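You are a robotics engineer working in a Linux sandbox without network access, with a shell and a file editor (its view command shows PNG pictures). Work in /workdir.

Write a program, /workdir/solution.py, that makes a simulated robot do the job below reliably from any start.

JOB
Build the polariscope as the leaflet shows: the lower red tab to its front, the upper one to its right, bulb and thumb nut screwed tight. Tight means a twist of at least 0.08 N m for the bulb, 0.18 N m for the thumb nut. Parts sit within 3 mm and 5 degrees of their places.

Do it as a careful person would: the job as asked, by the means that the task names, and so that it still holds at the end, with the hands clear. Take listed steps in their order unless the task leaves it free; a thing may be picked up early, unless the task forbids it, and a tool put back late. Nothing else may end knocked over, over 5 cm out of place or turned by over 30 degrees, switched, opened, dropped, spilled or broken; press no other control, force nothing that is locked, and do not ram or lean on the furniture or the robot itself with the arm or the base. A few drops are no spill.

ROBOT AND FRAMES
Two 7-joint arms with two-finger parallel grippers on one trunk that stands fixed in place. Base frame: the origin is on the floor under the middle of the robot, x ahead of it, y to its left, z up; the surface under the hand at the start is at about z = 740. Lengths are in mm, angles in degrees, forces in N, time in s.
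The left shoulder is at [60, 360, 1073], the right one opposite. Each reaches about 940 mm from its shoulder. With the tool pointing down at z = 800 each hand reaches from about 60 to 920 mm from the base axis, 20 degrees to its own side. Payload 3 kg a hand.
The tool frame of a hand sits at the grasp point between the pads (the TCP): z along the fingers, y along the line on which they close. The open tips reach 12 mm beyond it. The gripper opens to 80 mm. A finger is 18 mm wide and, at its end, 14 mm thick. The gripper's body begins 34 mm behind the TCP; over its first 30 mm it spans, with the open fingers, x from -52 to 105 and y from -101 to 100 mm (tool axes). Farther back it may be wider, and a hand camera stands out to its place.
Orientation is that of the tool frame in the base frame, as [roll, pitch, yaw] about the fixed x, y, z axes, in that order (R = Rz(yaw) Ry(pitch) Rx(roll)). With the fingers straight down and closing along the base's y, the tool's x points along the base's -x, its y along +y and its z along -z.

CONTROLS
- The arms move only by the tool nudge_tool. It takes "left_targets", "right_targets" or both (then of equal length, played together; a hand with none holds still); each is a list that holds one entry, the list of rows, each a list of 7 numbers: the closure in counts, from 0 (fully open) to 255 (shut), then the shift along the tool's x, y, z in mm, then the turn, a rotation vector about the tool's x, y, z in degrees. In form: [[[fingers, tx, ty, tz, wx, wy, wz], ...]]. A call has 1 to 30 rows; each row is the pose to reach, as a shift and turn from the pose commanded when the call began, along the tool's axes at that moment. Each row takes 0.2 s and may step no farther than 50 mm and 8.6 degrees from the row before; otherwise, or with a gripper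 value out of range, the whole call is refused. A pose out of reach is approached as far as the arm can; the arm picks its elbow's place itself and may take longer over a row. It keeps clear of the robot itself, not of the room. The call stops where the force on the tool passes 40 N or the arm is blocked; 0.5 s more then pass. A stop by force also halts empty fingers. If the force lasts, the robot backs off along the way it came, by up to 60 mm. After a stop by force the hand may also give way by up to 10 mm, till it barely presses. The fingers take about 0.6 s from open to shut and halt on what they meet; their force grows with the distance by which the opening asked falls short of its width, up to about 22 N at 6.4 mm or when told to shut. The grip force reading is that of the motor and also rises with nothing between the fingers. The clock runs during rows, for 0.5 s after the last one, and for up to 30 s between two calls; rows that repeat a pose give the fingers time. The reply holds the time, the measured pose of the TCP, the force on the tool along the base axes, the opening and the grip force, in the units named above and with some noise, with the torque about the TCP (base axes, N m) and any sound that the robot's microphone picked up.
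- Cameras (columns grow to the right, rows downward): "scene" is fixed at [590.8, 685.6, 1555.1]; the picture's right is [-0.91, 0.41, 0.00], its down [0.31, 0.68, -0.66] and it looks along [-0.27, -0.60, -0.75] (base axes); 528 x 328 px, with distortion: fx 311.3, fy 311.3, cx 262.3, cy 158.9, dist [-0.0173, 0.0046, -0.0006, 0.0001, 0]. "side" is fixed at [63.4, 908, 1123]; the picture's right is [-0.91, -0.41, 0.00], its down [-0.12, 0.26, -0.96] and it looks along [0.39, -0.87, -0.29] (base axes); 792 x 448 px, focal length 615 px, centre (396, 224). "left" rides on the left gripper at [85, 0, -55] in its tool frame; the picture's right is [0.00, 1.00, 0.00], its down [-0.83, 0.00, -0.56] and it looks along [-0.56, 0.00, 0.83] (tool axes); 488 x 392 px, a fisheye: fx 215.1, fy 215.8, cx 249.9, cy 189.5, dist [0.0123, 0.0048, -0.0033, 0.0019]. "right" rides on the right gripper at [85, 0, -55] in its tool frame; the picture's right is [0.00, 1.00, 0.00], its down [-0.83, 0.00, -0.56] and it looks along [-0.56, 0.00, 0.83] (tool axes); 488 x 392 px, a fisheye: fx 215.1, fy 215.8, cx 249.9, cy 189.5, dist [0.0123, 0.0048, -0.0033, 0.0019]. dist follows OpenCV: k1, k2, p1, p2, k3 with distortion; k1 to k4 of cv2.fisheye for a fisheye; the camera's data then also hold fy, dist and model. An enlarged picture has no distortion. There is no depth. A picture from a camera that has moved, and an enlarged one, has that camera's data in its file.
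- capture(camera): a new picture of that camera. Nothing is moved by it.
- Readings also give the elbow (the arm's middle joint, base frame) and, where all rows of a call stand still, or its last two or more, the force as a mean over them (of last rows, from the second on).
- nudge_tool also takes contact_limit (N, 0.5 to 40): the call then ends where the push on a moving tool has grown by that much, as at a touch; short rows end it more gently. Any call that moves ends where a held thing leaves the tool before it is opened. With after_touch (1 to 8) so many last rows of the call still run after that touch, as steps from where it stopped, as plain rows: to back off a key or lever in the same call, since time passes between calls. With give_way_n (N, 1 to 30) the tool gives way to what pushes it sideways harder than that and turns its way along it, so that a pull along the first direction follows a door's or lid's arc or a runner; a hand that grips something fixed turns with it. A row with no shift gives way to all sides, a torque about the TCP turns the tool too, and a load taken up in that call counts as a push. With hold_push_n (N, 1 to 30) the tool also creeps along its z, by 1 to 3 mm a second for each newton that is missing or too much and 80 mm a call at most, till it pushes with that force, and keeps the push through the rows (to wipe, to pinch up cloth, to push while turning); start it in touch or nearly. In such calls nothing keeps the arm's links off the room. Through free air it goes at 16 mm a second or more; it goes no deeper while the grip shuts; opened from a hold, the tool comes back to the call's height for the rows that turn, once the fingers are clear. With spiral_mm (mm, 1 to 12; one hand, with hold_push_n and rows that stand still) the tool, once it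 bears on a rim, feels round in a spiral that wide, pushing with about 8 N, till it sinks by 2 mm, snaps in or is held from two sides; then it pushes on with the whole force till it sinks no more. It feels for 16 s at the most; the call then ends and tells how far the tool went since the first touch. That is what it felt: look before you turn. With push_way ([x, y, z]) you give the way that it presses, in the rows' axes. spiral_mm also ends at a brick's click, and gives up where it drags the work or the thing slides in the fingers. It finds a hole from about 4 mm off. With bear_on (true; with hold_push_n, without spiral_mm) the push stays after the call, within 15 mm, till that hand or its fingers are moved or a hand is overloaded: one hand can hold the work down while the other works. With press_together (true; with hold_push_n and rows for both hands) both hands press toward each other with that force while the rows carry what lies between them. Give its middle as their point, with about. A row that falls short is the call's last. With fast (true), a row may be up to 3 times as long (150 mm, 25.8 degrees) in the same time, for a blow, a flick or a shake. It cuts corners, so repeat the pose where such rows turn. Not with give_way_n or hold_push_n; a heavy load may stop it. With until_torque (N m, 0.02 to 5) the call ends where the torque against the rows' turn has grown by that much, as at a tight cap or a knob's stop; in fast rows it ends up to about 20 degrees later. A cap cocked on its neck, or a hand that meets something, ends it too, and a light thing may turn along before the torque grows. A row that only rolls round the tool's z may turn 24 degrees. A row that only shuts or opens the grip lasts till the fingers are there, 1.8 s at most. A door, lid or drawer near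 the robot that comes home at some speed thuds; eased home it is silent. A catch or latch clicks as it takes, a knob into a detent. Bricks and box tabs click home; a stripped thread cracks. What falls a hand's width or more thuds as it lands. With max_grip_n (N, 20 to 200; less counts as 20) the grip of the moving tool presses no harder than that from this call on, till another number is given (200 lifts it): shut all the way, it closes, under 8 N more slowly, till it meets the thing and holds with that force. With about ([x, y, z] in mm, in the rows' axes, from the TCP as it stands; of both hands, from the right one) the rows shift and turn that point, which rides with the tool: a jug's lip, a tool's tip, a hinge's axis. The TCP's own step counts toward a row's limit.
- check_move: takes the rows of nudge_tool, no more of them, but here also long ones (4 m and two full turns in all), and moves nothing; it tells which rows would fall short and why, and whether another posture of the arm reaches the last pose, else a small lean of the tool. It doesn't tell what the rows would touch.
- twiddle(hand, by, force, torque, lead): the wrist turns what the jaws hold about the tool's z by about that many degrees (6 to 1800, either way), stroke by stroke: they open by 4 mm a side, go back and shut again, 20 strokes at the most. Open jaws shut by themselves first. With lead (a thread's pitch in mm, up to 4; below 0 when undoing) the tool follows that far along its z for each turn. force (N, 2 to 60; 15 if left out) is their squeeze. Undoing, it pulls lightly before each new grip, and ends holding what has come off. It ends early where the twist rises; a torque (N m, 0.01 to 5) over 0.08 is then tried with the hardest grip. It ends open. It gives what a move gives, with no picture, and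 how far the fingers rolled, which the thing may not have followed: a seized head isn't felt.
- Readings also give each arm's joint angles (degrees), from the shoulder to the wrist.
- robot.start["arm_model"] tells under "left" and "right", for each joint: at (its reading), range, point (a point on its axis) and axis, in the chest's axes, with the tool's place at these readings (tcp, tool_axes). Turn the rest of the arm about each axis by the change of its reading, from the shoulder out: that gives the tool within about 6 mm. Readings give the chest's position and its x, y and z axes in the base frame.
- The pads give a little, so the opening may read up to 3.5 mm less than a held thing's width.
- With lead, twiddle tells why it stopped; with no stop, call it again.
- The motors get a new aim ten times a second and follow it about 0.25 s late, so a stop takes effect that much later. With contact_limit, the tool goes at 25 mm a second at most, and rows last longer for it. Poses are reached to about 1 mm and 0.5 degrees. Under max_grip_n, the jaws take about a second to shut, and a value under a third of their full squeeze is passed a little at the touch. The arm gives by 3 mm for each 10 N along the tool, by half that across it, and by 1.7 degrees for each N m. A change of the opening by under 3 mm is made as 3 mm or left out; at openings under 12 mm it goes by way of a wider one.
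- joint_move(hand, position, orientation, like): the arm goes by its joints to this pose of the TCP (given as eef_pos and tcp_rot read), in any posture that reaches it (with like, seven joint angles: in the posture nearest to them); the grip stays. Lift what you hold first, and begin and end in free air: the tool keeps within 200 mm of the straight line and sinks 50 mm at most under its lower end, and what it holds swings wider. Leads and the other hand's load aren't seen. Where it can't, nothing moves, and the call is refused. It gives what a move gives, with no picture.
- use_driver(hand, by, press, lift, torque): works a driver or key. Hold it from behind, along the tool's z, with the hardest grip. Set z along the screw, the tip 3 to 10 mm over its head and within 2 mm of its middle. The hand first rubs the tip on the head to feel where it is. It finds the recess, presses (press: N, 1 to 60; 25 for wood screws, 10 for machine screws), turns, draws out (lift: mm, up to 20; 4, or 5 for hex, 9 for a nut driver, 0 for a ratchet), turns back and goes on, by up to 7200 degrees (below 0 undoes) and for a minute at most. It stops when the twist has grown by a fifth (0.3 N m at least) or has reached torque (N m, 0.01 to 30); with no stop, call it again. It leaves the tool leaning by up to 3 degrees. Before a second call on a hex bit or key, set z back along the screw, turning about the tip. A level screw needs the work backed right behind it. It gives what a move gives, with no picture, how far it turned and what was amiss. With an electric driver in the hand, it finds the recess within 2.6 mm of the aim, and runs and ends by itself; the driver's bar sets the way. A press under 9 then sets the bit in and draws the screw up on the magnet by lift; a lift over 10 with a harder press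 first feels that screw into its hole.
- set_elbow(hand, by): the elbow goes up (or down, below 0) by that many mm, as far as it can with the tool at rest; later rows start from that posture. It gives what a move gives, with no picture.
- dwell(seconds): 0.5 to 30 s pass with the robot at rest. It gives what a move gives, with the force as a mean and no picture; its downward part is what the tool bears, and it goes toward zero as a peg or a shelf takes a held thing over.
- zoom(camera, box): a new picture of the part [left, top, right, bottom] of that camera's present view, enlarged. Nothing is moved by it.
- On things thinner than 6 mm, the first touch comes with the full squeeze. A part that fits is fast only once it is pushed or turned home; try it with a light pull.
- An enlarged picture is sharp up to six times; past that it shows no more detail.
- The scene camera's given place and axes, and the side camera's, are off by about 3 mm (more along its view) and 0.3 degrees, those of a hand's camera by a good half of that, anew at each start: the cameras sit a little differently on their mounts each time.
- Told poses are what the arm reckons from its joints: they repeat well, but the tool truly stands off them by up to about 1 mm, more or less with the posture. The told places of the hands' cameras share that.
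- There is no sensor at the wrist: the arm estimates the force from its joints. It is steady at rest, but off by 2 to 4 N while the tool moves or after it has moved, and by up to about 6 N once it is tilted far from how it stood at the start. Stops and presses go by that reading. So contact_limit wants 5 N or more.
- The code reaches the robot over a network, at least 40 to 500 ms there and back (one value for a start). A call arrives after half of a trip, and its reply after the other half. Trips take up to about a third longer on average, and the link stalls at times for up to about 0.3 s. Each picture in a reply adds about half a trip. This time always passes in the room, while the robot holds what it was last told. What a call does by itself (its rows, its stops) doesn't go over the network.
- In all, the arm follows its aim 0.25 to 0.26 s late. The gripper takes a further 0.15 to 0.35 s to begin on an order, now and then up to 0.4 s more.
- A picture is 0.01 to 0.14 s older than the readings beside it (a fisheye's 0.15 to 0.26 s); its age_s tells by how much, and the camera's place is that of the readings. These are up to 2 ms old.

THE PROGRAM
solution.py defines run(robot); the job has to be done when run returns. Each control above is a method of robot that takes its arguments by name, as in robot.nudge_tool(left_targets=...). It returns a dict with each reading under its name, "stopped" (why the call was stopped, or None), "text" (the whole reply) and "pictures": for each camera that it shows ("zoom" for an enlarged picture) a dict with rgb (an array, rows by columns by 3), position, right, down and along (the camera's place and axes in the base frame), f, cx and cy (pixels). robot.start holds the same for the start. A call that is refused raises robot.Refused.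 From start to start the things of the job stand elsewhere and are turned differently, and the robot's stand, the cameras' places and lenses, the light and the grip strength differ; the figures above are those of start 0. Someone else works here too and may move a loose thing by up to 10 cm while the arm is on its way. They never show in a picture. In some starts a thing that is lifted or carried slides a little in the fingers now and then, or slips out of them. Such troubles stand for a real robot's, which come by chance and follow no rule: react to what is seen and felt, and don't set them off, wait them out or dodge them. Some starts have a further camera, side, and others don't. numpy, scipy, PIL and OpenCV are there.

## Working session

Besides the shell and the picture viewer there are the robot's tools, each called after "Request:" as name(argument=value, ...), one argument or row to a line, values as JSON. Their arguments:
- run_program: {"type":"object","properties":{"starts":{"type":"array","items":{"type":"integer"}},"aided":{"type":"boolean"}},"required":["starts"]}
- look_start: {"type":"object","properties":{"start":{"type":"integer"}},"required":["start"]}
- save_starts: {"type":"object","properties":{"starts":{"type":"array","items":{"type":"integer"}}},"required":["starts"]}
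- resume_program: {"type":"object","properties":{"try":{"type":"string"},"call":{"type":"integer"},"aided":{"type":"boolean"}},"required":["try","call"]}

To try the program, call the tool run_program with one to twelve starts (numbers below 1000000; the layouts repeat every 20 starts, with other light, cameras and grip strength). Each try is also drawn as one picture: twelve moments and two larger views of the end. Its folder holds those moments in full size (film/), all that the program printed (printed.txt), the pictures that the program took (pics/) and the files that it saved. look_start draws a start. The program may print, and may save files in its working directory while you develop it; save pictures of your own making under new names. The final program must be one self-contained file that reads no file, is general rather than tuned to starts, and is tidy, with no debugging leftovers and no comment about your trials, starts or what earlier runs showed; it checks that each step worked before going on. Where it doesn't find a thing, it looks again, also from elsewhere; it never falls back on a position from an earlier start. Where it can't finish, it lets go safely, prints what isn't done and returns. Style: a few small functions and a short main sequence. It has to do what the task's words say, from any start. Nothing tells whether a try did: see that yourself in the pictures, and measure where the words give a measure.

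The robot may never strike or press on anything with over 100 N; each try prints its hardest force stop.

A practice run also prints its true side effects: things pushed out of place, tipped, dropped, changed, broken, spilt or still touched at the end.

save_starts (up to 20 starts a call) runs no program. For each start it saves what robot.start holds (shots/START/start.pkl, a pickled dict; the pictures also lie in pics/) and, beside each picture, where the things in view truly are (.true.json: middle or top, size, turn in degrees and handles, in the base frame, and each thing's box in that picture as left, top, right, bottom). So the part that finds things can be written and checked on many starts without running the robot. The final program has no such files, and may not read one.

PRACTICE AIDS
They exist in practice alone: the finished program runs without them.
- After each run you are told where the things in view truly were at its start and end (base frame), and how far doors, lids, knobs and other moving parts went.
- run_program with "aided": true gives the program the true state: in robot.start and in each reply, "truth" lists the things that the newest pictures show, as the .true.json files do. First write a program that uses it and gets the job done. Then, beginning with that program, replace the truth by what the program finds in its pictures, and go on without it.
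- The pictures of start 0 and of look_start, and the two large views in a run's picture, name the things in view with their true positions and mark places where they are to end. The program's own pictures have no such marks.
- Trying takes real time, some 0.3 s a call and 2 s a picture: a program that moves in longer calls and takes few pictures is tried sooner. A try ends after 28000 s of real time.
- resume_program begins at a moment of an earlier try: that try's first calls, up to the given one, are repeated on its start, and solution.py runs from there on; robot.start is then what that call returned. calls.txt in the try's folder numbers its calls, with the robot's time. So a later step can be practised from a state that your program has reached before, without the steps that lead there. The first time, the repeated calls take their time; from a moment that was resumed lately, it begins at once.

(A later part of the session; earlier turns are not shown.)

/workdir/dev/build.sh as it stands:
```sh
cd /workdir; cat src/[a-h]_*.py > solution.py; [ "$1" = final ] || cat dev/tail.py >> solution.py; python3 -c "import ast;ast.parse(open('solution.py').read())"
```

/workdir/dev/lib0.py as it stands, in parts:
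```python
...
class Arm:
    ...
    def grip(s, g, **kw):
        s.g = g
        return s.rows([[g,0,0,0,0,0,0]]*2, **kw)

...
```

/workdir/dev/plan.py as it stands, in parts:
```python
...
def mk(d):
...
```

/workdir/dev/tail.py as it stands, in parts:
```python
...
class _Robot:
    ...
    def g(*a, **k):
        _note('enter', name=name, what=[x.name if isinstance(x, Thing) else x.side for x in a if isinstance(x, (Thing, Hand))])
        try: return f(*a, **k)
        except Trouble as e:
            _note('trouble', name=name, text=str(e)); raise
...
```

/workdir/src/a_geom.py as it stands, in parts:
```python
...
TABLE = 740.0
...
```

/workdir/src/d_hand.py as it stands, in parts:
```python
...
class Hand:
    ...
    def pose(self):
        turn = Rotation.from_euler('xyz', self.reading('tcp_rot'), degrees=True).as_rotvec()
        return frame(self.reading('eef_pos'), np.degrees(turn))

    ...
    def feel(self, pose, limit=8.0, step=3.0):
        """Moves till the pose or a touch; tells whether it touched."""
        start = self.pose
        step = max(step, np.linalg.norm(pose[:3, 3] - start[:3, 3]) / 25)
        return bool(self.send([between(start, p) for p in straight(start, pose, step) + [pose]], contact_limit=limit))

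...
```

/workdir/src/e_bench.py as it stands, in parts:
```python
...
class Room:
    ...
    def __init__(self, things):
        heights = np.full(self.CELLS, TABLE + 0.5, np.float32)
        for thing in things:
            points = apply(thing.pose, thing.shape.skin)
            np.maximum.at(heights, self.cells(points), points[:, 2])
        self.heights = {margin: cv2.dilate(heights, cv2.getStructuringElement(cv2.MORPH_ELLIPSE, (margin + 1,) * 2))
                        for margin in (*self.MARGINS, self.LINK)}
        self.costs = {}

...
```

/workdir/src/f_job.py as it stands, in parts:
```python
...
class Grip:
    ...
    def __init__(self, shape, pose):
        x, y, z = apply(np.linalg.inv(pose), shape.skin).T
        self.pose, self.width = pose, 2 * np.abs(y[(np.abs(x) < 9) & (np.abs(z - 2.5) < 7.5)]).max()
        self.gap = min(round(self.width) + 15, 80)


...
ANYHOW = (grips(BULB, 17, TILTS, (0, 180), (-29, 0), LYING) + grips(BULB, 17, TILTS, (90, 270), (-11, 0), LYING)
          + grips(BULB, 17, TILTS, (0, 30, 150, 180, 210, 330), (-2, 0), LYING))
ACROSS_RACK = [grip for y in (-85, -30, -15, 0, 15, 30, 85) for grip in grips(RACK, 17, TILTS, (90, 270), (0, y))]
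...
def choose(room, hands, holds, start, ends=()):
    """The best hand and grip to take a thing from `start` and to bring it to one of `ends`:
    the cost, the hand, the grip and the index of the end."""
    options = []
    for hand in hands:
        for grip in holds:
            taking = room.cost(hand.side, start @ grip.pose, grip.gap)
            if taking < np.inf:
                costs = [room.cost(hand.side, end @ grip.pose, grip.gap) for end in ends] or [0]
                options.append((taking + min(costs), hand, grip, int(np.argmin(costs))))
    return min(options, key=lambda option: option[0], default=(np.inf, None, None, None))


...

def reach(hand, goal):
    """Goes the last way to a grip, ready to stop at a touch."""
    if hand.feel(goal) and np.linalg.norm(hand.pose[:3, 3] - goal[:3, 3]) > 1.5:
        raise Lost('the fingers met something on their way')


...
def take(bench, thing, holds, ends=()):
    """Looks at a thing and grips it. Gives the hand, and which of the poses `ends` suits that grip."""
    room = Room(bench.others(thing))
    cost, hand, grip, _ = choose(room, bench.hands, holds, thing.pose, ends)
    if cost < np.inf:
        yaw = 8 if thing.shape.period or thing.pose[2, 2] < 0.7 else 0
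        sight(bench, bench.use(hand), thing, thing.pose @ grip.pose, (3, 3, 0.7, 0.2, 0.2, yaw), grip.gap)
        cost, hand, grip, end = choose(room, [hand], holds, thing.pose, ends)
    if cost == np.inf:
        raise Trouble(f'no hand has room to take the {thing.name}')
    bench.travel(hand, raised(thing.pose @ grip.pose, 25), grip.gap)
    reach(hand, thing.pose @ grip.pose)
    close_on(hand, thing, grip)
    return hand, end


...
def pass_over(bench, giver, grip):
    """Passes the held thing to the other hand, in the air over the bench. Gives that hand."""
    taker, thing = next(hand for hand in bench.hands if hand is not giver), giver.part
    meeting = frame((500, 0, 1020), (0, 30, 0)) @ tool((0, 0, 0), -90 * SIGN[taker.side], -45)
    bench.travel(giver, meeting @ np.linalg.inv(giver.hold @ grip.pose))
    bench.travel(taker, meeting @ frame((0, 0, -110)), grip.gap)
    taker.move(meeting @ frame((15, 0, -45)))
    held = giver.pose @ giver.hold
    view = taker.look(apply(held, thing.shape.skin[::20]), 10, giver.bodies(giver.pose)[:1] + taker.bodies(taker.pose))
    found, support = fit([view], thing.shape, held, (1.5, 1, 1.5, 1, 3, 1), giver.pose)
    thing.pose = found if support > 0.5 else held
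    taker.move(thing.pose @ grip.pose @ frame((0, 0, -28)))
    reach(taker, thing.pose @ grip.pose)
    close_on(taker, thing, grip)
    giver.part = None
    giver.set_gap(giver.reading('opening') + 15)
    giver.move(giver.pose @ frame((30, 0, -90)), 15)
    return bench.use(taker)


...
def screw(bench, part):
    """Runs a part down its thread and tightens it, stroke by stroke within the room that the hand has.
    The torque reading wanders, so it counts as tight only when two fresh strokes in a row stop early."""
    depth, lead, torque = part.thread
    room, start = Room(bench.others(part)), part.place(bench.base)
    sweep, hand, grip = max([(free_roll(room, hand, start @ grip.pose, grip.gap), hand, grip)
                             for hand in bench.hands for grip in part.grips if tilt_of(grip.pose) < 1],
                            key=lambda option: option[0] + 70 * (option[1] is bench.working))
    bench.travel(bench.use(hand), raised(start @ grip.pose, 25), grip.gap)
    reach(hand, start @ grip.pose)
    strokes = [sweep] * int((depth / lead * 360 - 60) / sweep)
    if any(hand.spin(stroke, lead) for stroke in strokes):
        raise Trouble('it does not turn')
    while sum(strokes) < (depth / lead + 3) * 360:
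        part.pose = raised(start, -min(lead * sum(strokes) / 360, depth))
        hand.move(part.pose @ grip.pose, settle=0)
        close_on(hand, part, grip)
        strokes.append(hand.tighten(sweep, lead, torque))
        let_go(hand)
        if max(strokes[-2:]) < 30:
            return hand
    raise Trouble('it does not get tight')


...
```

Request:
run_program(
  starts=[2,3,4,5,6,7],
  aided=true,
)

```text
start 2: the program ran to its end; ended at 661 s after 258 calls; force stops 0; side effects: none; picture: runs/023_start2/film.png
truly, at the start (base frame, mm): lamp housing middle [653.0, 8.0, 771.0], turned -174.0 degrees; diffuser ring middle [435.0, 276.0, 749.0], turned 65.0 degrees; polarising filter middle [594.0, 299.0, 749.0], turned 65.0 degrees; stage ring middle [613.0, 126.0, 746.0], turned 96.0 degrees; conoscope rod middle [624.0, -289.0, 779.0], turned -87.0 degrees; square column middle [617.0, -164.0, 833.0], turned -87.0 degrees; filter arm middle [620.0, 403.0, 753.0], turned -78.0 degrees; polarising filter middle [363.0, 109.0, 749.0], turned -82.0 degrees; magnifier ring middle [352.0, -27.0, 746.0], turned 84.0 degrees; bulb middle [452.0, -143.0, 753.0], turned -101.0 degrees; thumb nut middle [549.0, -268.0, 748.0], turned -155.0 degrees; parts rack middle [620.0, -229.0, 750.0], turned -87.0 degrees; polariscope base middle [520.0, -30.0, 775.0], turned -90.0 degrees; leaflet middle [811.0, -63.0, 873.0], turned -93.0 degrees; sample bag middle [842.0, 365.0, 750.0], turned -96.0 degrees
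truly, at the end (base frame, mm): lamp housing middle [495.0, -30.0, 805.0], turned -174.0 degrees; diffuser ring middle [496.0, -30.0, 839.0], turned 35.0 degrees; polarising filter middle [594.0, 299.0, 749.0], turned 65.0 degrees; stage ring middle [496.0, -30.0, 860.0], turned 81.0 degrees; conoscope rod middle [457.0, -73.0, 807.0], turned -90.0 degrees; square column middle [565.0, -30.0, 861.0], turned -90.0 degrees; filter arm middle [621.0, 403.0, 753.0], turned -78.0 degrees; polarising filter middle [489.0, -29.0, 851.0], turned -91.0 degrees; magnifier ring middle [352.0, -27.0, 746.0], turned 84.0 degrees; bulb middle [495.0, -30.0, 801.0], turned -49.0 degrees; thumb nut middle [549.0, -268.0, 748.0], turned -155.0 degrees; parts rack middle [620.0, -229.0, 750.0], turned -87.0 degrees
filter arm: the fingers met something on their way
filter arm: the fingers met something on their way
filter arm: the fingers met something on their way
filter arm: the fingers met something on their way
filter arm: the fingers met something on their way
filter arm: the fingers met something on their way
Not done: filter arm, thumb nut, upper filter, magnifier

start 3: the program ran to its end; ended at 610 s after 231 calls; force stops 0; side effects: none; picture: runs/023_start3/film.png
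truly, at the start (base frame, mm): lamp housing middle [712.0, 78.0, 771.0], turned -90.0 degrees; diffuser ring middle [686.0, 216.0, 749.0], turned -24.0 degrees; polarising filter middle [644.0, -10.0, 749.0], turned 173.0 degrees; stage ring middle [443.0, 200.0, 746.0], turned 118.0 degrees; conoscope rod middle [596.0, -425.0, 779.0], turned -74.0 degrees; square column middle [560.0, -305.0, 833.0], turned -74.0 degrees; filter arm middle [342.0, 196.0, 753.0], turned -160.0 degrees; polarising filter middle [539.0, 30.0, 749.0], turned -58.0 degrees; magnifier ring middle [397.0, -419.0, 746.0], turned 168.0 degrees; bulb middle [579.0, -368.0, 772.0], turned -74.0 degrees; thumb nut middle [458.0, -492.0, 748.0], turned -70.0 degrees; polariscope base middle [520.0, -130.0, 775.0], turned -90.0 degrees; parts rack middle [579.0, -368.0, 750.0], turned -74.0 degrees; leaflet middle [799.0, -219.0, 873.0], turned -89.0 degrees; sample bag middle [842.0, 265.0, 750.0], turned -96.0 degrees
truly, at the end (base frame, mm): lamp housing middle [494.0, -131.0, 805.0], turned -105.0 degrees; diffuser ring middle [494.0, -131.0, 839.0], turned -54.0 degrees; polarising filter middle [644.0, -10.0, 749.0], turned 173.0 degrees; stage ring middle [495.0, -131.0, 861.0], turned 88.0 degrees; conoscope rod middle [457.0, -174.0, 807.0], turned 15.0 degrees; square column middle [564.0, -130.0, 861.0], turned -90.0 degrees; filter arm middle [343.0, 199.0, 753.0], turned -159.0 degrees; polarising filter middle [488.0, -131.0, 851.0], turned -90.0 degrees; magnifier ring middle [397.0, -419.0, 746.0], turned 168.0 degrees; bulb middle [494.0, -130.0, 802.0], turned 30.0 degrees; thumb nut middle [458.0, -492.0, 748.0], turned -70.0 degrees; parts rack middle [579.0, -368.0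, 750.0], turned -74.0 degrees; polariscope base middle [519.0, -130.0, 775.0], turned -90.0 degrees
filter arm: the fingers met something on their way
filter arm: the fingers met something on their way
filter arm: the fingers met something on their way
filter arm: the fingers met something on their way
filter arm: the fingers met something on their way
filter arm: the fingers met something on their way
Not done: filter arm, thumb nut, upper filter, magnifier

start 4: the program ran to its end; ended at 243 s after 89 calls; force stops 0; side effects: none; picture: runs/023_start4/film.png
truly, at the start (base frame, mm): lamp housing middle [476.0, -46.0, 771.0], turned 176.0 degrees; diffuser ring middle [418.0, 226.0, 749.0], turned -155.0 degrees; polarising filter middle [508.0, 70.0, 749.0], turned 87.0 degrees; stage ring middle [610.0, 89.0, 746.0], turned -4.0 degrees; conoscope rod middle [647.0, -331.0, 779.0], turned -73.0 degrees; square column middle [609.0, -212.0, 833.0], turned -73.0 degrees; filter arm middle [629.0, 235.0, 753.0], turned -47.0 degrees; polarising filter middle [479.0, -134.0, 749.0], turned -86.0 degrees; magnifier ring middle [678.0, -474.0, 746.0], turned -129.0 degrees; bulb middle [629.0, -274.0, 772.0], turned -73.0 degrees; thumb nut middle [573.0, -500.0, 748.0], turned -2.0 degrees; parts rack middle [629.0, -274.0, 750.0], turned -73.0 degrees; polariscope base middle [620.0, -80.0, 775.0], turned -90.0 degrees
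truly, at the end (base frame, mm): lamp housing middle [595.0, -80.0, 805.0], turned 176.0 degrees; diffuser ring middle [596.0, -80.0, 839.0], turned 172.0 degrees; polarising filter middle [508.0, 70.0, 749.0], turned 87.0 degrees; stage ring middle [610.0, 89.0, 746.0], turned -4.0 degrees; conoscope rod middle [647.0, -331.0, 779.0], turned -73.0 degrees; square column middle [609.0, -212.0, 833.0], turned -73.0 degrees; filter arm middle [629.0, 235.0, 753.0], turned -47.0 degrees; polarising filter middle [479.0, -134.0, 749.0], turned -86.0 degrees; magnifier ring middle [678.0, -474.0, 746.0], turned -129.0 degrees; bulb middle [595.0, -80.0, 801.0], turned -9.0 degrees; thumb nut middle [573.0, -500.0, 748.0], turned -2.0 degrees; parts rack middle [629.0, -274.0, 750.0], turned -73.0 degrees
lower filter: no hand has room to take the lower filter
lower filter: no hand has room to take the lower filter
lower filter: no hand has room to take the lower filter
lower filter: no hand has room to take the lower filter
lower filter: no hand has room to take the lower filter
lower filter: no hand has room to take the lower filter
Not done: lower filter, stage, rod, column, filter arm, thumb nut, upper filter, magnifier

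start 5: the program ran to its end; ended at 796 s after 312 calls; force stops 0; side effects: none; picture: runs/023_start5/film.png
truly, at the start (base frame, mm): lamp housing middle [713.0, 253.0, 771.0], turned 137.0 degrees; diffuser ring middle [485.0, 263.0, 749.0], turned 115.0 degrees; polarising filter middle [540.0, 146.0, 749.0], turned 166.0 degrees; stage ring middle [405.0, 46.0, 746.0], turned -72.0 degrees; conoscope rod middle [615.0, -324.0, 779.0], turned -82.0 degrees; square column middle [597.0, -201.0, 833.0], turned -82.0 degrees; filter arm middle [625.0, 428.0, 753.0], turned 119.0 degrees; polarising filter middle [367.0, -137.0, 749.0], turned -114.0 degrees; magnifier ring middle [425.0, -389.0, 746.0], turned -61.0 degrees; bulb middle [637.0, -126.0, 753.0], turned 25.0 degrees; thumb nut middle [422.0, -294.0, 748.0], turned 14.0 degrees; parts rack middle [606.0, -265.0, 750.0], turned -82.0 degrees; polariscope base middle [570.0, -30.0, 775.0], turned -90.0 degrees
truly, at the end (base frame, mm): lamp housing middle [544.0, -31.0, 805.0], turned 107.0 degrees; diffuser ring middle [545.0, -31.0, 839.0], turned 85.0 degrees; polarising filter middle [538.0, -31.0, 851.0], turned -90.0 degrees; stage ring middle [545.0, -32.0, 860.0], turned -72.0 degrees; conoscope rod middle [507.0, -74.0, 807.0], turned 15.0 degrees; square column middle [613.0, -29.0, 861.0], turned -90.0 degrees; filter arm middle [570.0, -29.0, 929.0], turned -90.0 degrees; polarising filter middle [542.0, -35.0, 936.0], turned 1.0 degrees; magnifier ring middle [542.0, -28.0, 945.0], turned -30.0 degrees; bulb middle [544.0, -30.0, 801.0], turned -45.0 degrees; thumb nut middle [612.0, -29.0, 950.0], turned -158.0 degrees; parts rack middle [607.0,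 -264.0, 750.0], turned -82.0 degrees
lower filter: the lower filter is not where it was

start 6: the program ran to its end; ended at 271 s after 95 calls; force stops 0; side effects: none; picture: runs/023_start6/film.png
truly, at the start (base frame, mm): lamp housing middle [660.0, 167.0, 771.0], turned -17.0 degrees; diffuser ring middle [669.0, 259.0, 749.0], turned -161.0 degrees; polarising filter middle [508.0, 163.0, 749.0], turned -108.0 degrees; stage ring middle [550.0, 306.0, 746.0], turned -87.0 degrees; conoscope rod middle [601.0, -224.0, 779.0], turned -103.0 degrees; square column middle [629.0, -102.0, 833.0], turned -103.0 degrees; filter arm middle [701.0, 360.0, 753.0], turned 74.0 degrees; polarising filter middle [417.0, -39.0, 749.0], turned -141.0 degrees; magnifier ring middle [734.0, -253.0, 746.0], turned -28.0 degrees; bulb middle [614.0, -165.0, 772.0], turned -103.0 degrees; thumb nut middle [483.0, -360.0, 748.0], turned 137.0 degrees; parts rack middle [614.0, -165.0, 750.0], turned -103.0 degrees; polariscope base middle [620.0, 20.0, 775.0], turned -90.0 degrees; leaflet middle [856.0, 67.0, 873.0], turned -90.0 degrees
truly, at the end (base frame, mm): lamp housing middle [594.0, 20.0, 805.0], turned -32.0 degrees; diffuser ring middle [594.0, 20.0, 839.0], turned -177.0 degrees; polarising filter middle [508.0, 163.0, 749.0], turned -108.0 degrees; stage ring middle [550.0, 306.0, 746.0], turned -87.0 degrees; conoscope rod middle [601.0, -224.0, 779.0], turned -103.0 degrees; square column middle [629.0, -102.0, 833.0], turned -103.0 degrees; filter arm middle [701.0, 360.0, 753.0], turned 74.0 degrees; polarising filter middle [417.0, -39.0, 749.0], turned -141.0 degrees; magnifier ring middle [734.0, -253.0, 746.0], turned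 -28.0 degrees; bulb middle [595.0, 20.0, 801.0], turned 6.0 degrees; thumb nut middle [483.0, -360.0, 748.0], turned 137.0 degrees
lower filter: no hand has room to take the lower filter
lower filter: no hand has room to take the lower filter
lower filter: no hand has room to take the lower filter
lower filter: no hand has room to take the lower filter
lower filter: no hand has room to take the lower filter
lower filter: no hand has room to take the lower filter
Not done: lower filter, stage, rod, column, filter arm, thumb nut, upper filter, magnifier

start 7: the program ran to its end; ended at 585 s after 234 calls; force stops 0; side effects: none; picture: runs/023_start7/film.png
truly, at the start (base frame, mm): lamp housing middle [439.0, -50.0, 771.0], turned -48.0 degrees; diffuser ring middle [679.0, 177.0, 749.0], turned 159.0 degrees; polarising filter middle [447.0, 180.0, 749.0], turned -164.0 degrees; stage ring middle [438.0, 356.0, 746.0], turned -101.0 degrees; conoscope rod middle [698.0, -267.0, 779.0], turned -79.0 degrees; square column middle [675.0, -144.0, 833.0], turned -79.0 degrees; filter arm middle [659.0, 454.0, 753.0], turned 58.0 degrees; polarising filter middle [516.0, -191.0, 749.0], turned 142.0 degrees; magnifier ring middle [675.0, -401.0, 746.0], turned 43.0 degrees; bulb middle [687.0, -208.0, 772.0], turned -79.0 degrees; thumb nut middle [512.0, -354.0, 748.0], turned 1.0 degrees; parts rack middle [687.0, -208.0, 750.0], turned -79.0 degrees; polariscope base middle [620.0, 20.0, 775.0], turned -90.0 degrees; leaflet middle [879.0, 6.0, 873.0], turned -84.0 degrees
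truly, at the end (base frame, mm): lamp housing middle [596.0, 21.0, 805.0], turned -93.0 degrees; diffuser ring middle [596.0, 21.0, 839.0], turned 143.0 degrees; polarising filter middle [590.0, 21.0, 852.0], turned -91.0 degrees; stage ring middle [597.0, 21.0, 861.0], turned -131.0 degrees; conoscope rod middle [558.0, -23.0, 807.0], turned -60.0 degrees; square column middle [665.0, 20.0, 861.0], turned -90.0 degrees; filter arm middle [662.0, 455.0, 753.0], turned 57.0 degrees; polarising filter middle [516.0, -191.0, 749.0], turned 142.0 degrees; magnifier ring middle [675.0, -401.0, 746.0], turned 43.0 degrees; bulb middle [595.0, 20.0, 801.0], turned -175.0 degrees; thumb nut middle [512.0, -354.0, 748.0], turned 1.0 degrees
filter arm: the fingers met something on their way
filter arm: the fingers met something on their way
filter arm: the fingers met something on their way
filter arm: the fingers met something on their way
filter arm: the fingers met something on their way
filter arm: the fingers met something on their way
Not done: filter arm, thumb nut, upper filter, magnifier
```

```bash
cd /workdir; python3 dev/show.py c 2 205 222; python3 dev/show.py t 4 70 95; cat dev/plan.py
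```

```text
runs/023_start2
   #206 r 12  [599.9, -440.5, 1060.5] F [0.1, 0.3, -1.5] Tz 0.14 o 80.1 
#207 t509 install filter arm
   #208 r 11  [400.8, -450.1, 1039.2] F [-0.2, 0.3, 0.0] Tz 0.05 o 80.1 
   #209 l 19  [664.9, 383.5, 819.8] F [0.5, 0.3, 1.0] Tz -0.05 o 79.9 
  f70 #210 ARM s0.77 d[ 1.9 -0.2 -0.7] r[0.1 0.  0.2] err[ 0.3 -0.5 -0.7]
   #211 l 7  [661.8, 411.9, 789.7] F [0.2, 0.2, 0.9] Tz -0.1 o 79.9 
   #212 l 10 {'contact_limit': 8.0} [662.8, 412.5, 769.8] F [0.1, 1.7, 2.5] Tz 0.15 o 79.9 stopped in row 10 (left hand): the force on the tool changed by as muc
  TROUBLE the fingers met something on their way
   #213 l 8  [663.0, 413.2, 1040.0] F [-0.1, 1.2, -0.8] Tz -0.32 o 79.9 
   #214 l 18  [580.7, 128.9, 1059.9] F [1.1, 0.8, 0.3] Tz -0.17 o 79.9 
   #216 l 13  [579.4, 380.6, 1059.6] F [0.5, 0.8, 0.1] Tz -0.09 o 79.9 
   #218 l 11  [400.3, 450.1, 1039.5] F [1.8, 0.4, 0.3] Tz -0.14 o 79.9 
   #219 r 16  [579.4, -129.9, 1060.0] F [0.8, -1.1, -1.3] Tz 0.02 o 80.1 
   #221 r 13  [581.0, -380.3, 1060.0] F [-0.3, 1.0, -1.6] Tz 0.01 o 80.1 
#222 t551 install filter arm
runs/023_start4
  f21 #72 DIFFUSER s0.75 d[ 1.2  0.6 -0.4] r[-0.  0. -0.] err[ 0.1 -0.8 -0.4]
  f22 #78 HOUSING s0.85 d[-0.7 -0.9 -0.5] r[-0.   0.1  0. ] err[-0.2  0.  -0.5]
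  f23 #79 DIFFUSER s0.75 d[-0.3  0.4  0.4] r[0.2 0.2 0. ] err[-0.2 -0.6  0.3]
  f24 #79 DIFFUSER s0.75 d[-0.3  0.4  0.4] r[ 0.2  0.2 -0. ] err[-0.2 -0.6  0.3]
  f25 #79 DIFFUSER s0.75 d[-0.3  0.4 -5.6] r[ 0.2  0.2 -0. ] err[-0.2 -0.6  0.3]
  f26 #79 DIFFUSER s0.75 d[-0.3  0.4  6.4] r[ 0.2  0.2 -0. ] err[-0.2 -0.6  0.3]
  f27 #79 DIFFUSER s0.43 d[-0.4  0.5 11.1] r[ 0.8  2.4 -0. ] err[-0.2 -0.4 -1. ]
  f28 #79 DIFFUSER s0.17 d[-0.1  0.2  5.8] r[ 0.2  0.4 -0. ] err[  0.   -0.8 -12.3]
  f29 #85 DIFFUSER s0.80 d[-0.   0.   0.3] r[-0.  0.  0.] err[-0.5 -0.6  0.1]
#85 t225 install lower filter
  f30 #88 FILTER s0.89 d[-0.8  0.3 -1.1] r[-0.1 -0.   0.5] err[ 0.5  1.1 -1.1]
  TROUBLE no hand has room to take the lower filter
#88 t236 install lower filter
  TROUBLE no hand has room to take the lower filter
#88 t236 install lower filter
  TROUBLE no hand has room to take the lower filter
#88 t236 install lower filter
  TROUBLE no hand has room to take the lower filter
#88 t236 install lower filter
  TROUBLE no hand has room to take the lower filter
#88 t236 install lower filter
  TROUBLE no hand has room to take the lower filter
import sys; sys.path.insert(0,'dev')
from vis import *
for f in sorted(glob.glob('src/[f-h]_*.py')): exec(compile(open(f).read(),f,'exec'))
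class FH:
    def __init__(s,side): s.side=side; s.part=None
def mk(d):
    b=Bench.__new__(Bench); b.hands=[FH('left'),FH('right')]
    b.base,b.leaflet,b.rack=Thing('base',BASE),Thing('leaflet',LEAFLET),Thing('rack',RACK)
    parts=leaflet_steps(b.base); b.things=[b.base,b.leaflet,b.rack]+parts
    for t in things(d):
        k,p=true_pose(t)
        if k is None: continue
        sh=LEAFLET if k=='leaflet' else SH[k]
        for th in b.things:
            if th.shape is sh and th.pose is None: th.pose=p; break
    est=pickle.load(open('/workdir/dev/est_%d.pkl'%(int(d.split('start')[1])%20),'rb'))
    for th,e in zip(b.things,est):
        if th.pose is None or th.shape is BULB: th.pose=e
    return b,parts
tl=lambda T:np.degrees(np.arcsin(T[2,0]))
if __name__=='__main__':
  for i in map(int,sys.argv[1:]) if sys.argv[1:] else range(20):
    b,parts=mk(RUNS[i]); out=[]; t0=time.time()
    for p in parts:
        room=Room(b.others(p))
        if p.pose[2,2]<.7:
            t1=time.time(); sh=rack_shift(b,p); ld=[b.rack]+b.in_rack(); r2=Room(b.others(p,*ld)+[Thing('',t.shape,frame(sh)@t.pose) for t in ld]); c=choose(r2,b.hands,ANYHOW,p.pose); out.append('lying any %.1f c%d shift %s %.0fs'%(c[0],r2.clearance(apply(p.pose@c[2].pose,hand_cloud(c[2].gap))) if c[2] else 0,sh.round(),time.time()-t1))
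        else:
            places=[p.place(b.base,t) for t in range(0,360,p.shape.period or 15)]
            c,h,g,k=choose(room,b.hands,p.grips,p.pose,places)
            if c>3.5 or p.shape is ROD: out.append('%s %.1f'%(p.name,c)+(' %s z%d t%d c%d>%d'%(h.side[0],g.pose[2,3],round(tl(g.pose)),room.clearance(apply(p.pose@g.pose,hand_cloud(g.gap))),room.clearance(apply(places[k]@g.pose,hand_cloud(g.gap)))) if c<np.inf else ''))
        if p.thread: out.append('sweep %s'%[max(free_roll(room,h,p.place(b.base)@g.pose,g.gap) for g in p.grips if tilt_of(g.pose)<1) for h in b.hands])
        p.pose=raised(p.place(b.base),-p.thread[0] if p.thread else 0)
    print(i,'%.0fs'%(time.time()-t0),' | '.join(out),flush=True)
```

```bash
cd /workdir; python3 - <<'E'
import re
p='src/f_job.py'; s=open(p).read()
s=s.replace("""        self.pose, self.width = pose, 2 * np.abs(y[(np.abs(x) < 9) & (np.abs(z - 2.5) < 7.5)]).max()
        self.gap = min(round(self.width) + 15, 80)
""","""        between_pads = (np.abs(x) < 9) & (np.abs(y) < 36) & (np.abs(z - 2.5) < 7.5)
        self.pose, self.width = pose, 2 * np.abs(y[between_pads]).max()
        self.gap, self.failures = min(round(self.width) + 15, 80), 0
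""")
s=s.replace("options.append((taking + min(costs), hand, grip, int(np.argmin(costs))))","options.append((taking + min(costs) + 2 * grip.failures, hand, grip, int(np.argmin(costs))))")
s=s.replace('''def reach(hand, goal):
    """Goes the last way to a grip, ready to stop at a touch."""
    if hand.feel(goal) and np.linalg.norm(hand.pose[:3, 3] - goal[:3, 3]) > 1.5:
        raise''','''def reach(hand, pose, grip):
    """Goes the last way to a grip on a thing at `pose`, ready to stop at a touch."""
    goal = pose @ grip.pose
    if hand.feel(goal) and np.linalg.norm(hand.pose[:3, 3] - goal[:3, 3]) > 1.5:
        grip.failures += 1
        raise''')
s=s.replace("reach(hand, thing.pose @ grip.pose)","reach(hand, thing.pose, grip)").replace("reach(taker, thing.pose @ grip.pose)","reach(taker, thing.pose, grip)").replace("reach(hand, start @ grip.pose)","reach(hand, start, grip)")
open(p,'w').write(s)
p='src/e_bench.py'; s=open(p).read()
s=s.replace("np.full(self.CELLS, TABLE + 0.5, np.float32)","np.full(self.CELLS, TABLE - 2, np.float32)")
open(p,'w').write(s)
E
sh dev/build.sh; python3 - <<'E'
import sys; sys.path.insert(0,'dev')
from plan import *
b,parts=mk(RUNS[0])
for p in parts: print(p.name, sorted({round(g.width,1) for g in p.grips}))
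print(sorted({round(g.width,1) for g in ANYHOW}),sorted({round(g.width,1) for g in ACROSS_RACK}))
E
```

```text
bulb [np.float64(26.0)]
lamp housing [np.float64(58.0)]
diffuser [np.float64(58.0)]
lower filter [np.float64(58.0)]
stage [np.float64(58.0)]
rod [np.float64(11.9), np.float64(12.0), np.float64(14.0)]
column [np.float64(12.0)]
filter arm [np.float64(28.0)]
thumb nut [np.float64(25.8), np.float64(25.9)]
upper filter [np.float64(58.0)]
magnifier [np.float64(58.0)]
[np.float64(14.0), np.float64(16.3), np.float64(26.0), np.float64(32.2), np.float64(52.0)] [np.float64(60.0)]
```

Request:
run_program(
  starts=[2,4,6,7,8,9,11,12],
  aided=true,
)

```text
start 2: the program ran to its end; ended at 685 s after 272 calls; force stops 0; side effects: none; picture: runs/024_start2/film.png
truly, at the start (base frame, mm): lamp housing middle [653.0, 8.0, 771.0], turned -174.0 degrees; diffuser ring middle [435.0, 276.0, 749.0], turned 65.0 degrees; polarising filter middle [594.0, 299.0, 749.0], turned 65.0 degrees; stage ring middle [613.0, 126.0, 746.0], turned 96.0 degrees; conoscope rod middle [624.0, -289.0, 779.0], turned -87.0 degrees; square column middle [617.0, -164.0, 833.0], turned -87.0 degrees; filter arm middle [620.0, 403.0, 753.0], turned -78.0 degrees; polarising filter middle [363.0, 109.0, 749.0], turned -82.0 degrees; magnifier ring middle [352.0, -27.0, 746.0], turned 84.0 degrees; bulb middle [452.0, -143.0, 753.0], turned -101.0 degrees; thumb nut middle [549.0, -268.0, 748.0], turned -155.0 degrees; parts rack middle [620.0, -229.0, 750.0], turned -87.0 degrees; polariscope base middle [520.0, -30.0, 775.0], turned -90.0 degrees; leaflet middle [811.0, -63.0, 873.0], turned -93.0 degrees; sample bag middle [842.0, 365.0, 750.0], turned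 -96.0 degrees
truly, at the end (base frame, mm): lamp housing middle [494.0, -30.0, 805.0], turned -174.0 degrees; diffuser ring middle [495.0, -30.0, 839.0], turned 35.0 degrees; polarising filter middle [493.0, -37.0, 936.0], turned -1.0 degrees; stage ring middle [496.0, -29.0, 860.0], turned 81.0 degrees; conoscope rod middle [457.0, -74.0, 807.0], turned -75.0 degrees; square column middle [563.0, -30.0, 861.0], turned -90.0 degrees; filter arm middle [520.0, -31.0, 928.0], turned -90.0 degrees; polarising filter middle [489.0, -29.0, 851.0], turned -91.0 degrees; magnifier ring middle [493.0, -32.0, 945.0], turned 84.0 degrees; bulb middle [494.0, -30.0, 801.0], turned -37.0 degrees; thumb nut middle [562.0, -31.0, 950.0], turned 25.0 degrees; parts rack middle [620.0, -229.0, 750.0], turned -87.0 degrees

start 4: the program ran to its end; ended at 699 s after 266 calls; force stops 0; side effects: none; picture: runs/024_start4/film.png
truly, at the start (base frame, mm): lamp housing middle [476.0, -46.0, 771.0], turned 176.0 degrees; diffuser ring middle [418.0, 226.0, 749.0], turned -155.0 degrees; polarising filter middle [508.0, 70.0, 749.0], turned 87.0 degrees; stage ring middle [610.0, 89.0, 746.0], turned -4.0 degrees; conoscope rod middle [647.0, -331.0, 779.0], turned -73.0 degrees; square column middle [609.0, -212.0, 833.0], turned -73.0 degrees; filter arm middle [629.0, 235.0, 753.0], turned -47.0 degrees; polarising filter middle [479.0, -134.0, 749.0], turned -86.0 degrees; magnifier ring middle [678.0, -474.0, 746.0], turned -129.0 degrees; bulb middle [629.0, -274.0, 772.0], turned -73.0 degrees; thumb nut middle [573.0, -500.0, 748.0], turned -2.0 degrees; parts rack middle [629.0, -274.0, 750.0], turned -73.0 degrees; polariscope base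 middle [620.0, -80.0, 775.0], turned -90.0 degrees
truly, at the end (base frame, mm): lamp housing middle [595.0, -79.0, 805.0], turned 176.0 degrees; diffuser ring middle [595.0, -79.0, 839.0], turned 172.0 degrees; polarising filter middle [592.0, -87.0, 936.0], turned -1.0 degrees; stage ring middle [595.0, -79.0, 860.0], turned -20.0 degrees; conoscope rod middle [558.0, -123.0, 807.0], turned 15.0 degrees; square column middle [664.0, -80.0, 861.0], turned -90.0 degrees; filter arm middle [621.0, -80.0, 928.0], turned -90.0 degrees; polarising filter middle [589.0, -78.0, 851.0], turned -90.0 degrees; magnifier ring middle [593.0, -81.0, 945.0], turned -28.0 degrees; bulb middle [595.0, -80.0, 801.0], turned -11.0 degrees; thumb nut middle [663.0, -80.0, 950.0], turned -147.0 degrees; parts rack middle [629.0, -274.0, 750.0], turned -73.0 degrees
magnifier: it slipped out of the fingers

start 6: the program ran to its end; ended at 840 s after 289 calls; force stops 0; side effects: none; picture: runs/024_start6/film.png
truly, at the start (base frame, mm): lamp housing middle [660.0, 167.0, 771.0], turned -17.0 degrees; diffuser ring middle [669.0, 259.0, 749.0], turned -161.0 degrees; polarising filter middle [508.0, 163.0, 749.0], turned -108.0 degrees; stage ring middle [550.0, 306.0, 746.0], turned -87.0 degrees; conoscope rod middle [601.0, -224.0, 779.0], turned -103.0 degrees; square column middle [629.0, -102.0, 833.0], turned -103.0 degrees; filter arm middle [701.0, 360.0, 753.0], turned 74.0 degrees; polarising filter middle [417.0, -39.0, 749.0], turned -141.0 degrees; magnifier ring middle [734.0, -253.0, 746.0], turned -28.0 degrees; bulb middle [614.0, -165.0, 772.0], turned -103.0 degrees; thumb nut middle [483.0, -360.0, 748.0], turned 137.0 degrees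; parts rack middle [614.0, -165.0, 750.0], turned -103.0 degrees; polariscope base middle [620.0, 20.0, 775.0], turned -90.0 degrees; leaflet middle [856.0, 67.0, 873.0], turned -90.0 degrees
truly, at the end (base frame, mm): lamp housing middle [595.0, 21.0, 805.0], turned -15.0 degrees; diffuser ring middle [595.0, 22.0, 839.0], turned -172.0 degrees; polarising filter middle [594.0, 13.0, 936.0], turned -1.0 degrees; stage ring middle [595.0, 22.0, 860.0], turned -110.0 degrees; conoscope rod middle [557.0, -23.0, 807.0], turned -60.0 degrees; square column middle [664.0, 20.0, 861.0], turned -90.0 degrees; filter arm middle [621.0, 20.0, 928.0], turned -90.0 degrees; polarising filter middle [589.0, 21.0, 851.0], turned -86.0 degrees; magnifier ring middle [593.0, 19.0, 945.0], turned -9.0 degrees; bulb middle [595.0, 20.0, 801.0], turned 155.0 degrees; thumb nut middle [663.0, 20.0, 950.0], turned -27.0 degrees
filter arm: the fingers shut to 0.0 mm on the filter arm
upper filter: it sits 3.2 mm off and -0.1 mm high, leaning by 0.9 and turned by 1.0 degrees

start 7: the program ran to its end; ended at 615 s after 250 calls; force stops 0; side effects: none; picture: runs/024_start7/film.png
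truly, at the start (base frame, mm): lamp housing middle [439.0, -50.0, 771.0], turned -48.0 degrees; diffuser ring middle [679.0, 177.0, 749.0], turned 159.0 degrees; polarising filter middle [447.0, 180.0, 749.0], turned -164.0 degrees; stage ring middle [438.0, 356.0, 746.0], turned -101.0 degrees; conoscope rod middle [698.0, -267.0, 779.0], turned -79.0 degrees; square column middle [675.0, -144.0, 833.0], turned -79.0 degrees; filter arm middle [659.0, 454.0, 753.0], turned 58.0 degrees; polarising filter middle [516.0, -191.0, 749.0], turned 142.0 degrees; magnifier ring middle [675.0, -401.0, 746.0], turned 43.0 degrees; bulb middle [687.0, -208.0, 772.0], turned -79.0 degrees; thumb nut middle [512.0, -354.0, 748.0], turned 1.0 degrees; parts rack middle [687.0, -208.0, 750.0], turned -79.0 degrees; polariscope base middle [620.0, 20.0, 775.0], turned -90.0 degrees; leaflet middle [879.0, 6.0, 873.0], turned -84.0 degrees
truly, at the end (base frame, mm): lamp housing middle [596.0, 20.0, 805.0], turned -63.0 degrees; diffuser ring middle [596.0, 20.0, 839.0], turned 143.0 degrees; polarising filter middle [590.0, 20.0, 851.0], turned -90.0 degrees; stage ring middle [597.0, 20.0, 861.0], turned -130.0 degrees; conoscope rod middle [558.0, -24.0, 807.0], turned 15.0 degrees; square column middle [664.0, 19.0, 861.0], turned -90.0 degrees; filter arm middle [621.0, 19.0, 929.0], turned -90.0 degrees; polarising filter middle [592.0, 12.0, 936.0], turned -2.0 degrees; magnifier ring middle [593.0, 19.0, 946.0], turned 73.0 degrees; bulb middle [595.0, 20.0, 801.0], turned -174.0 degrees; thumb nut middle [663.0, 19.0, 950.0], turned -161.0 degrees

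start 8: the program ran to its end; ended at 693 s after 281 calls; force stops 0; side effects: none; picture: runs/024_start8/film.png
truly, at the start (base frame, mm): lamp housing middle [614.0, 248.0, 771.0], turned -109.0 degrees; diffuser ring middle [371.0, 107.0, 749.0], turned 4.0 degrees; polarising filter middle [518.0, 201.0, 749.0], turned 9.0 degrees; stage ring middle [641.0, 139.0, 746.0], turned 91.0 degrees; conoscope rod middle [600.0, -275.0, 779.0], turned -90.0 degrees; square column middle [600.0, -150.0, 833.0], turned -90.0 degrees; filter arm middle [404.0, 313.0, 753.0], turned -104.0 degrees; polarising filter middle [607.0, -392.0, 749.0], turned 162.0 degrees; magnifier ring middle [405.0, -360.0, 746.0], turned 151.0 degrees; bulb middle [519.0, -123.0, 753.0], turned -137.0 degrees; thumb nut middle [485.0, -240.0, 748.0], turned 78.0 degrees; parts rack middle [600.0, -215.0, 750.0], turned -90.0 degrees; polariscope base middle [570.0, 20.0, 775.0], turned -90.0 degrees; leaflet middle [817.0, 8.0, 873.0], turned -83.0 degrees; wipe box middle [910.0, -500.0, 770.0], turned -94.0 degrees
truly, at the end (base frame, mm): lamp housing middle [546.0, 20.0, 805.0], turned -94.0 degrees; diffuser ring middle [546.0, 20.0, 839.0], turned 20.0 degrees; polarising filter middle [544.0, 14.0, 936.0], turned 0.0 degrees; stage ring middle [546.0, 21.0, 860.0], turned 31.0 degrees; conoscope rod middle [508.0, -24.0, 807.0], turned -74.0 degrees; square column middle [614.0, 20.0, 861.0], turned -90.0 degrees; filter arm middle [571.0, 20.0, 928.0], turned -90.0 degrees; polarising filter middle [540.0, 20.0, 851.0], turned -89.0 degrees; magnifier ring middle [545.0, 20.0, 946.0], turned -164.0 degrees; bulb middle [545.0, 20.0, 801.0], turned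 23.0 degrees; thumb nut middle [613.0, 20.0, 950.0], turned -101.0 degrees; parts rack middle [600.0, -215.0, 750.0], turned -90.0 degrees

start 9: the program ran to its end; ended at 713 s after 282 calls; force stops 0; side effects: none; picture: runs/024_start9/film.png
truly, at the start (base frame, mm): lamp housing middle [648.0, 297.0, 771.0], turned 130.0 degrees; diffuser ring middle [385.0, 283.0, 749.0], turned 68.0 degrees; polarising filter middle [379.0, 42.0, 749.0], turned -59.0 degrees; stage ring middle [506.0, 100.0, 746.0], turned 32.0 degrees; conoscope rod middle [530.0, -271.0, 779.0], turned -66.0 degrees; square column middle [479.0, -157.0, 833.0], turned -66.0 degrees; filter arm middle [527.0, 308.0, 753.0], turned 164.0 degrees; polarising filter middle [346.0, -59.0, 749.0], turned 175.0 degrees; magnifier ring middle [630.0, -318.0, 746.0], turned -39.0 degrees; bulb middle [505.0, -216.0, 772.0], turned -66.0 degrees; thumb nut middle [434.0, -440.0, 748.0], turned 176.0 degrees; polariscope base middle [520.0, -30.0, 775.0], turned -90.0 degrees; leaflet middle [748.0, -28.0, 873.0], turned -88.0 degrees; parts rack middle [505.0, -216.0, 750.0], turned -66.0 degrees
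truly, at the end (base frame, mm): lamp housing middle [495.0, -30.0, 805.0], turned 100.0 degrees; diffuser ring middle [496.0, -30.0, 839.0], turned 37.0 degrees; polarising filter middle [490.0, -29.0, 851.0], turned -90.0 degrees; stage ring middle [497.0, -29.0, 860.0], turned 46.0 degrees; conoscope rod middle [457.0, -73.0, 807.0], turned 14.0 degrees; square column middle [564.0, -30.0, 861.0], turned -90.0 degrees; filter arm middle [521.0, -30.0, 929.0], turned -90.0 degrees; polarising filter middle [493.0, -36.0, 936.0], turned 0.0 degrees; magnifier ring middle [493.0, -30.0, 945.0], turned -9.0 degrees; bulb middle [495.0, -30.0, 801.0], turned -10.0 degrees; thumb nut middle [563.0, -30.0, 950.0], turned 35.0 degrees; parts rack middle [505.0, -216.0, 750.0], turned -66.0 degrees
thumb nut: it slipped out of the fingers
upper filter: the upper filter is not where it was

start 11: the program ran to its end; ended at 665 s after 273 calls; force stops 0; side effects: none; picture: runs/024_start11/film.png
truly, at the start (base frame, mm): lamp housing middle [507.0, 212.0, 771.0], turned -117.0 degrees; diffuser ring middle [592.0, 95.0, 749.0], turned 68.0 degrees; polarising filter middle [340.0, 94.0, 749.0], turned 8.0 degrees; stage ring middle [398.0, 225.0, 746.0], turned 48.0 degrees; conoscope rod middle [613.0, -346.0, 779.0], turned -84.0 degrees; square column middle [600.0, -222.0, 833.0], turned -84.0 degrees; filter arm middle [646.0, 216.0, 753.0], turned 94.0 degrees; polarising filter middle [503.0, -366.0, 749.0], turned 81.0 degrees; magnifier ring middle [321.0, -206.0, 746.0], turned 135.0 degrees; bulb middle [537.0, -150.0, 753.0], turned -93.0 degrees; thumb nut middle [438.0, -217.0, 748.0], turned 109.0 degrees; parts rack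 middle [607.0, -286.0, 750.0], turned -84.0 degrees; polariscope base middle [520.0, -30.0, 775.0], turned -90.0 degrees; leaflet middle [788.0, -148.0, 873.0], turned -83.0 degrees
truly, at the end (base frame, mm): lamp housing middle [496.0, -30.0, 805.0], turned -101.0 degrees; diffuser ring middle [497.0, -30.0, 839.0], turned 98.0 degrees; polarising filter middle [491.0, -29.0, 852.0], turned -90.0 degrees; stage ring middle [498.0, -29.0, 861.0], turned 18.0 degrees; conoscope rod middle [458.0, -74.0, 807.0], turned 15.0 degrees; square column middle [564.0, -30.0, 861.0], turned -90.0 degrees; filter arm middle [521.0, -30.0, 928.0], turned -90.0 degrees; polarising filter middle [494.0, -38.0, 936.0], turned 0.0 degrees; magnifier ring middle [494.0, -31.0, 945.0], turned 134.0 degrees; bulb middle [495.0, -30.0, 801.0], turned 24.0 degrees; thumb nut middle [563.0, -30.0, 950.0], turned -67.0 degrees; parts rack middle [607.0, -286.0, 750.0], turned -84.0 degrees

start 12: the program ran to its end; ended at 665 s after 277 calls; force stops 0; side effects: none; picture: runs/024_start12/film.png
truly, at the start (base frame, mm): lamp housing middle [639.0, 162.0, 771.0], turned -110.0 degrees; diffuser ring middle [665.0, 273.0, 749.0], turned -95.0 degrees; polarising filter middle [530.0, 158.0, 749.0], turned -133.0 degrees; stage ring middle [390.0, 215.0, 746.0], turned 171.0 degrees; conoscope rod middle [579.0, -214.0, 779.0], turned -94.0 degrees; square column middle [588.0, -90.0, 833.0], turned -94.0 degrees; filter arm middle [536.0, 322.0, 753.0], turned 135.0 degrees; polarising filter middle [757.0, -196.0, 749.0], turned 169.0 degrees; magnifier ring middle [489.0, -387.0, 746.0], turned -180.0 degrees; bulb middle [583.0, -154.0,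 772.0], turned -94.0 degrees; thumb nut middle [520.0, -291.0, 748.0], turned 112.0 degrees; polariscope base middle [570.0, 20.0, 775.0], turned -90.0 degrees; parts rack middle [583.0, -154.0, 750.0], turned -94.0 degrees; leaflet middle [849.0, 85.0, 873.0], turned -84.0 degrees
truly, at the end (base frame, mm): lamp housing middle [545.0, 20.0, 805.0], turned -126.0 degrees; diffuser ring middle [545.0, 20.0, 839.0], turned -110.0 degrees; polarising filter middle [543.0, 13.0, 936.0], turned -2.0 degrees; stage ring middle [546.0, 19.0, 860.0], turned 156.0 degrees; conoscope rod middle [507.0, -23.0, 807.0], turned 150.0 degrees; square column middle [613.0, 20.0, 861.0], turned -90.0 degrees; filter arm middle [570.0, 20.0, 928.0], turned -90.0 degrees; polarising filter middle [539.0, 20.0, 851.0], turned -91.0 degrees; magnifier ring middle [543.0, 20.0, 945.0], turned -135.0 degrees; bulb middle [544.0, 20.0, 801.0], turned -57.0 degrees; thumb nut middle [612.0, 20.0, 950.0], turned -72.0 degrees; parts rack middle [583.0, -154.0, 750.0], turned -94.0 degrees
```

```bash
cd /workdir; ls runs/024_start6 runs/024_start6/film | head -40; python3 dev/show.py t 6 85 115 | grep -v "FILTER s0.[0-4]"; python3 - <<'E'
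import sys; sys.path.insert(0,'dev')
from show import *
L=log('runs/024_start6')
F=[e for e in L if e['kind']=='fit']
print(F[-1]['truth'][0])
last=None
for e in F:
    for t in e['truth']:
        if 'polarising' in t['name'] and 845<t['middle'][2]<900:
            k=(t['middle'],t.get('turn'))
            if k!=last: print(e['n'],e['shape'],{a:b for a,b in t.items() if a not in('name','box','size')}); last=k
E
```

```text
runs/024_start6:
calls.txt
film
film.png
log.pkl
pics
printed.txt
solution.py

runs/024_start6/film:
00_0s.png
01_25s.png
02_82s.png
03_107s.png
04_161s.png
05_203s.png
06_281s.png
07_351s.png
08_490s.png
09_609s.png
10_797s.png
11_840s.png
runs/024_start6
  f22 #86 HOUSING s0.88 d[-0.3 -0.1 -1. ] r[-0.1  0.1  0. ] err[-0.  -0.1 -1. ]
  f23 #87 DIFFUSER s0.79 d[ 0.4 -0.2  0.5] r[ 0.   0.1 -0. ] err[ 0.1  0.4 -0.6]
  f24 #87 DIFFUSER s0.79 d[ 0.4 -0.2  0.5] r[0.  0.1 0. ] err[ 0.1  0.4 -0.6]
  f25 #87 DIFFUSER s0.78 d[ 0.4 -0.2 -5.5] r[ 0.   0.1 -0. ] err[ 0.1  0.4 -0.6]
  f26 #87 DIFFUSER s0.78 d[ 0.4 -0.2  6.5] r[ 0.   0.1 -0. ] err[ 0.1  0.4 -0.6]
  f27 #87 DIFFUSER s0.64 d[ 0.4 -0.2 12.2] r[0.1 0.6 0. ] err[ 0.1  0.4 -0.9]
  f28 #87 DIFFUSER s0.15 d[ 0.8 -0.4  5.9] r[ 0.1  0.2 -0. ] err[  0.5   0.2 -13.2]
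  f29 #93 DIFFUSER s0.87 d[-0.  -0.4 -0.1] r[-0.1  0.  -0. ] err[-0.1 -0.1 -1.1]
#93 t266 install lower filter
  f30 #95 FILTER s0.78 d[ 0.4 -0.6 -1. ] r[ 0.  -0.1 -0. ] err[ 0.  -0.4 -1. ]
  f31 #101 DIFFUSER s0.83 d[ 0.2  0.2 -0.8] r[-0.   0.1  0. ] err[ 0.   0.1 -0.8]
  f32 #102 FILTER s0.80 d[ 0.4 -0.  -0. ] r[ 0.3 -0.1  0.1] err[ 0.2  0.  -0.2]
  f33 #102 FILTER s0.81 d[ 0.4 -0.  -0. ] r[ 0.3 -0.1  0.1] err[ 0.2  0.  -0.2]
  f34 #102 FILTER s0.80 d[ 0.4 -0.  -6. ] r[ 0.3 -0.1  0.1] err[ 0.2  0.  -0.2]
  f35 #102 FILTER s0.80 d[ 0.5 -0.   6. ] r[ 0.3 -0.1  0.1] err[ 0.2  0.  -0.2]
  f36 #102 FILTER s0.80 d[ 0.5 -0.  12. ] r[ 0.3 -0.1  0.1] err[ 0.2  0.  -0.2]
   #106 l 3 {'hold_push_n': 12, 'spiral_mm': 3} [593.5, 18.8, 854.1] F [1.6, -1.3, 9.1] Tz 0.02 o 56.8 
  f38 #109 FILTER s0.82 d[0.9 2.5 0.6] r[-0.1 -0.3 -1.3] err[-0.6  0.4 -0.8]
#109 t320 install stage
  f39 #111 STAGE s0.89 d[ 0.8  0.3 -1.1] r[-0.   0.1  0. ] err[ 0.3 -0.1 -1.1]
{'name': 'lamp housing', 'centre': [595.0, 21.0, 805.0], 'size': [58.0, 58.0, 62.0], 'yaw': -15.0, 'tilt': 0, 'foot_top_z': [774.0, 835.0]}Traceback (most recent call last):
  File "<stdin>", line 9, in <module>
KeyError: 'middle'
```

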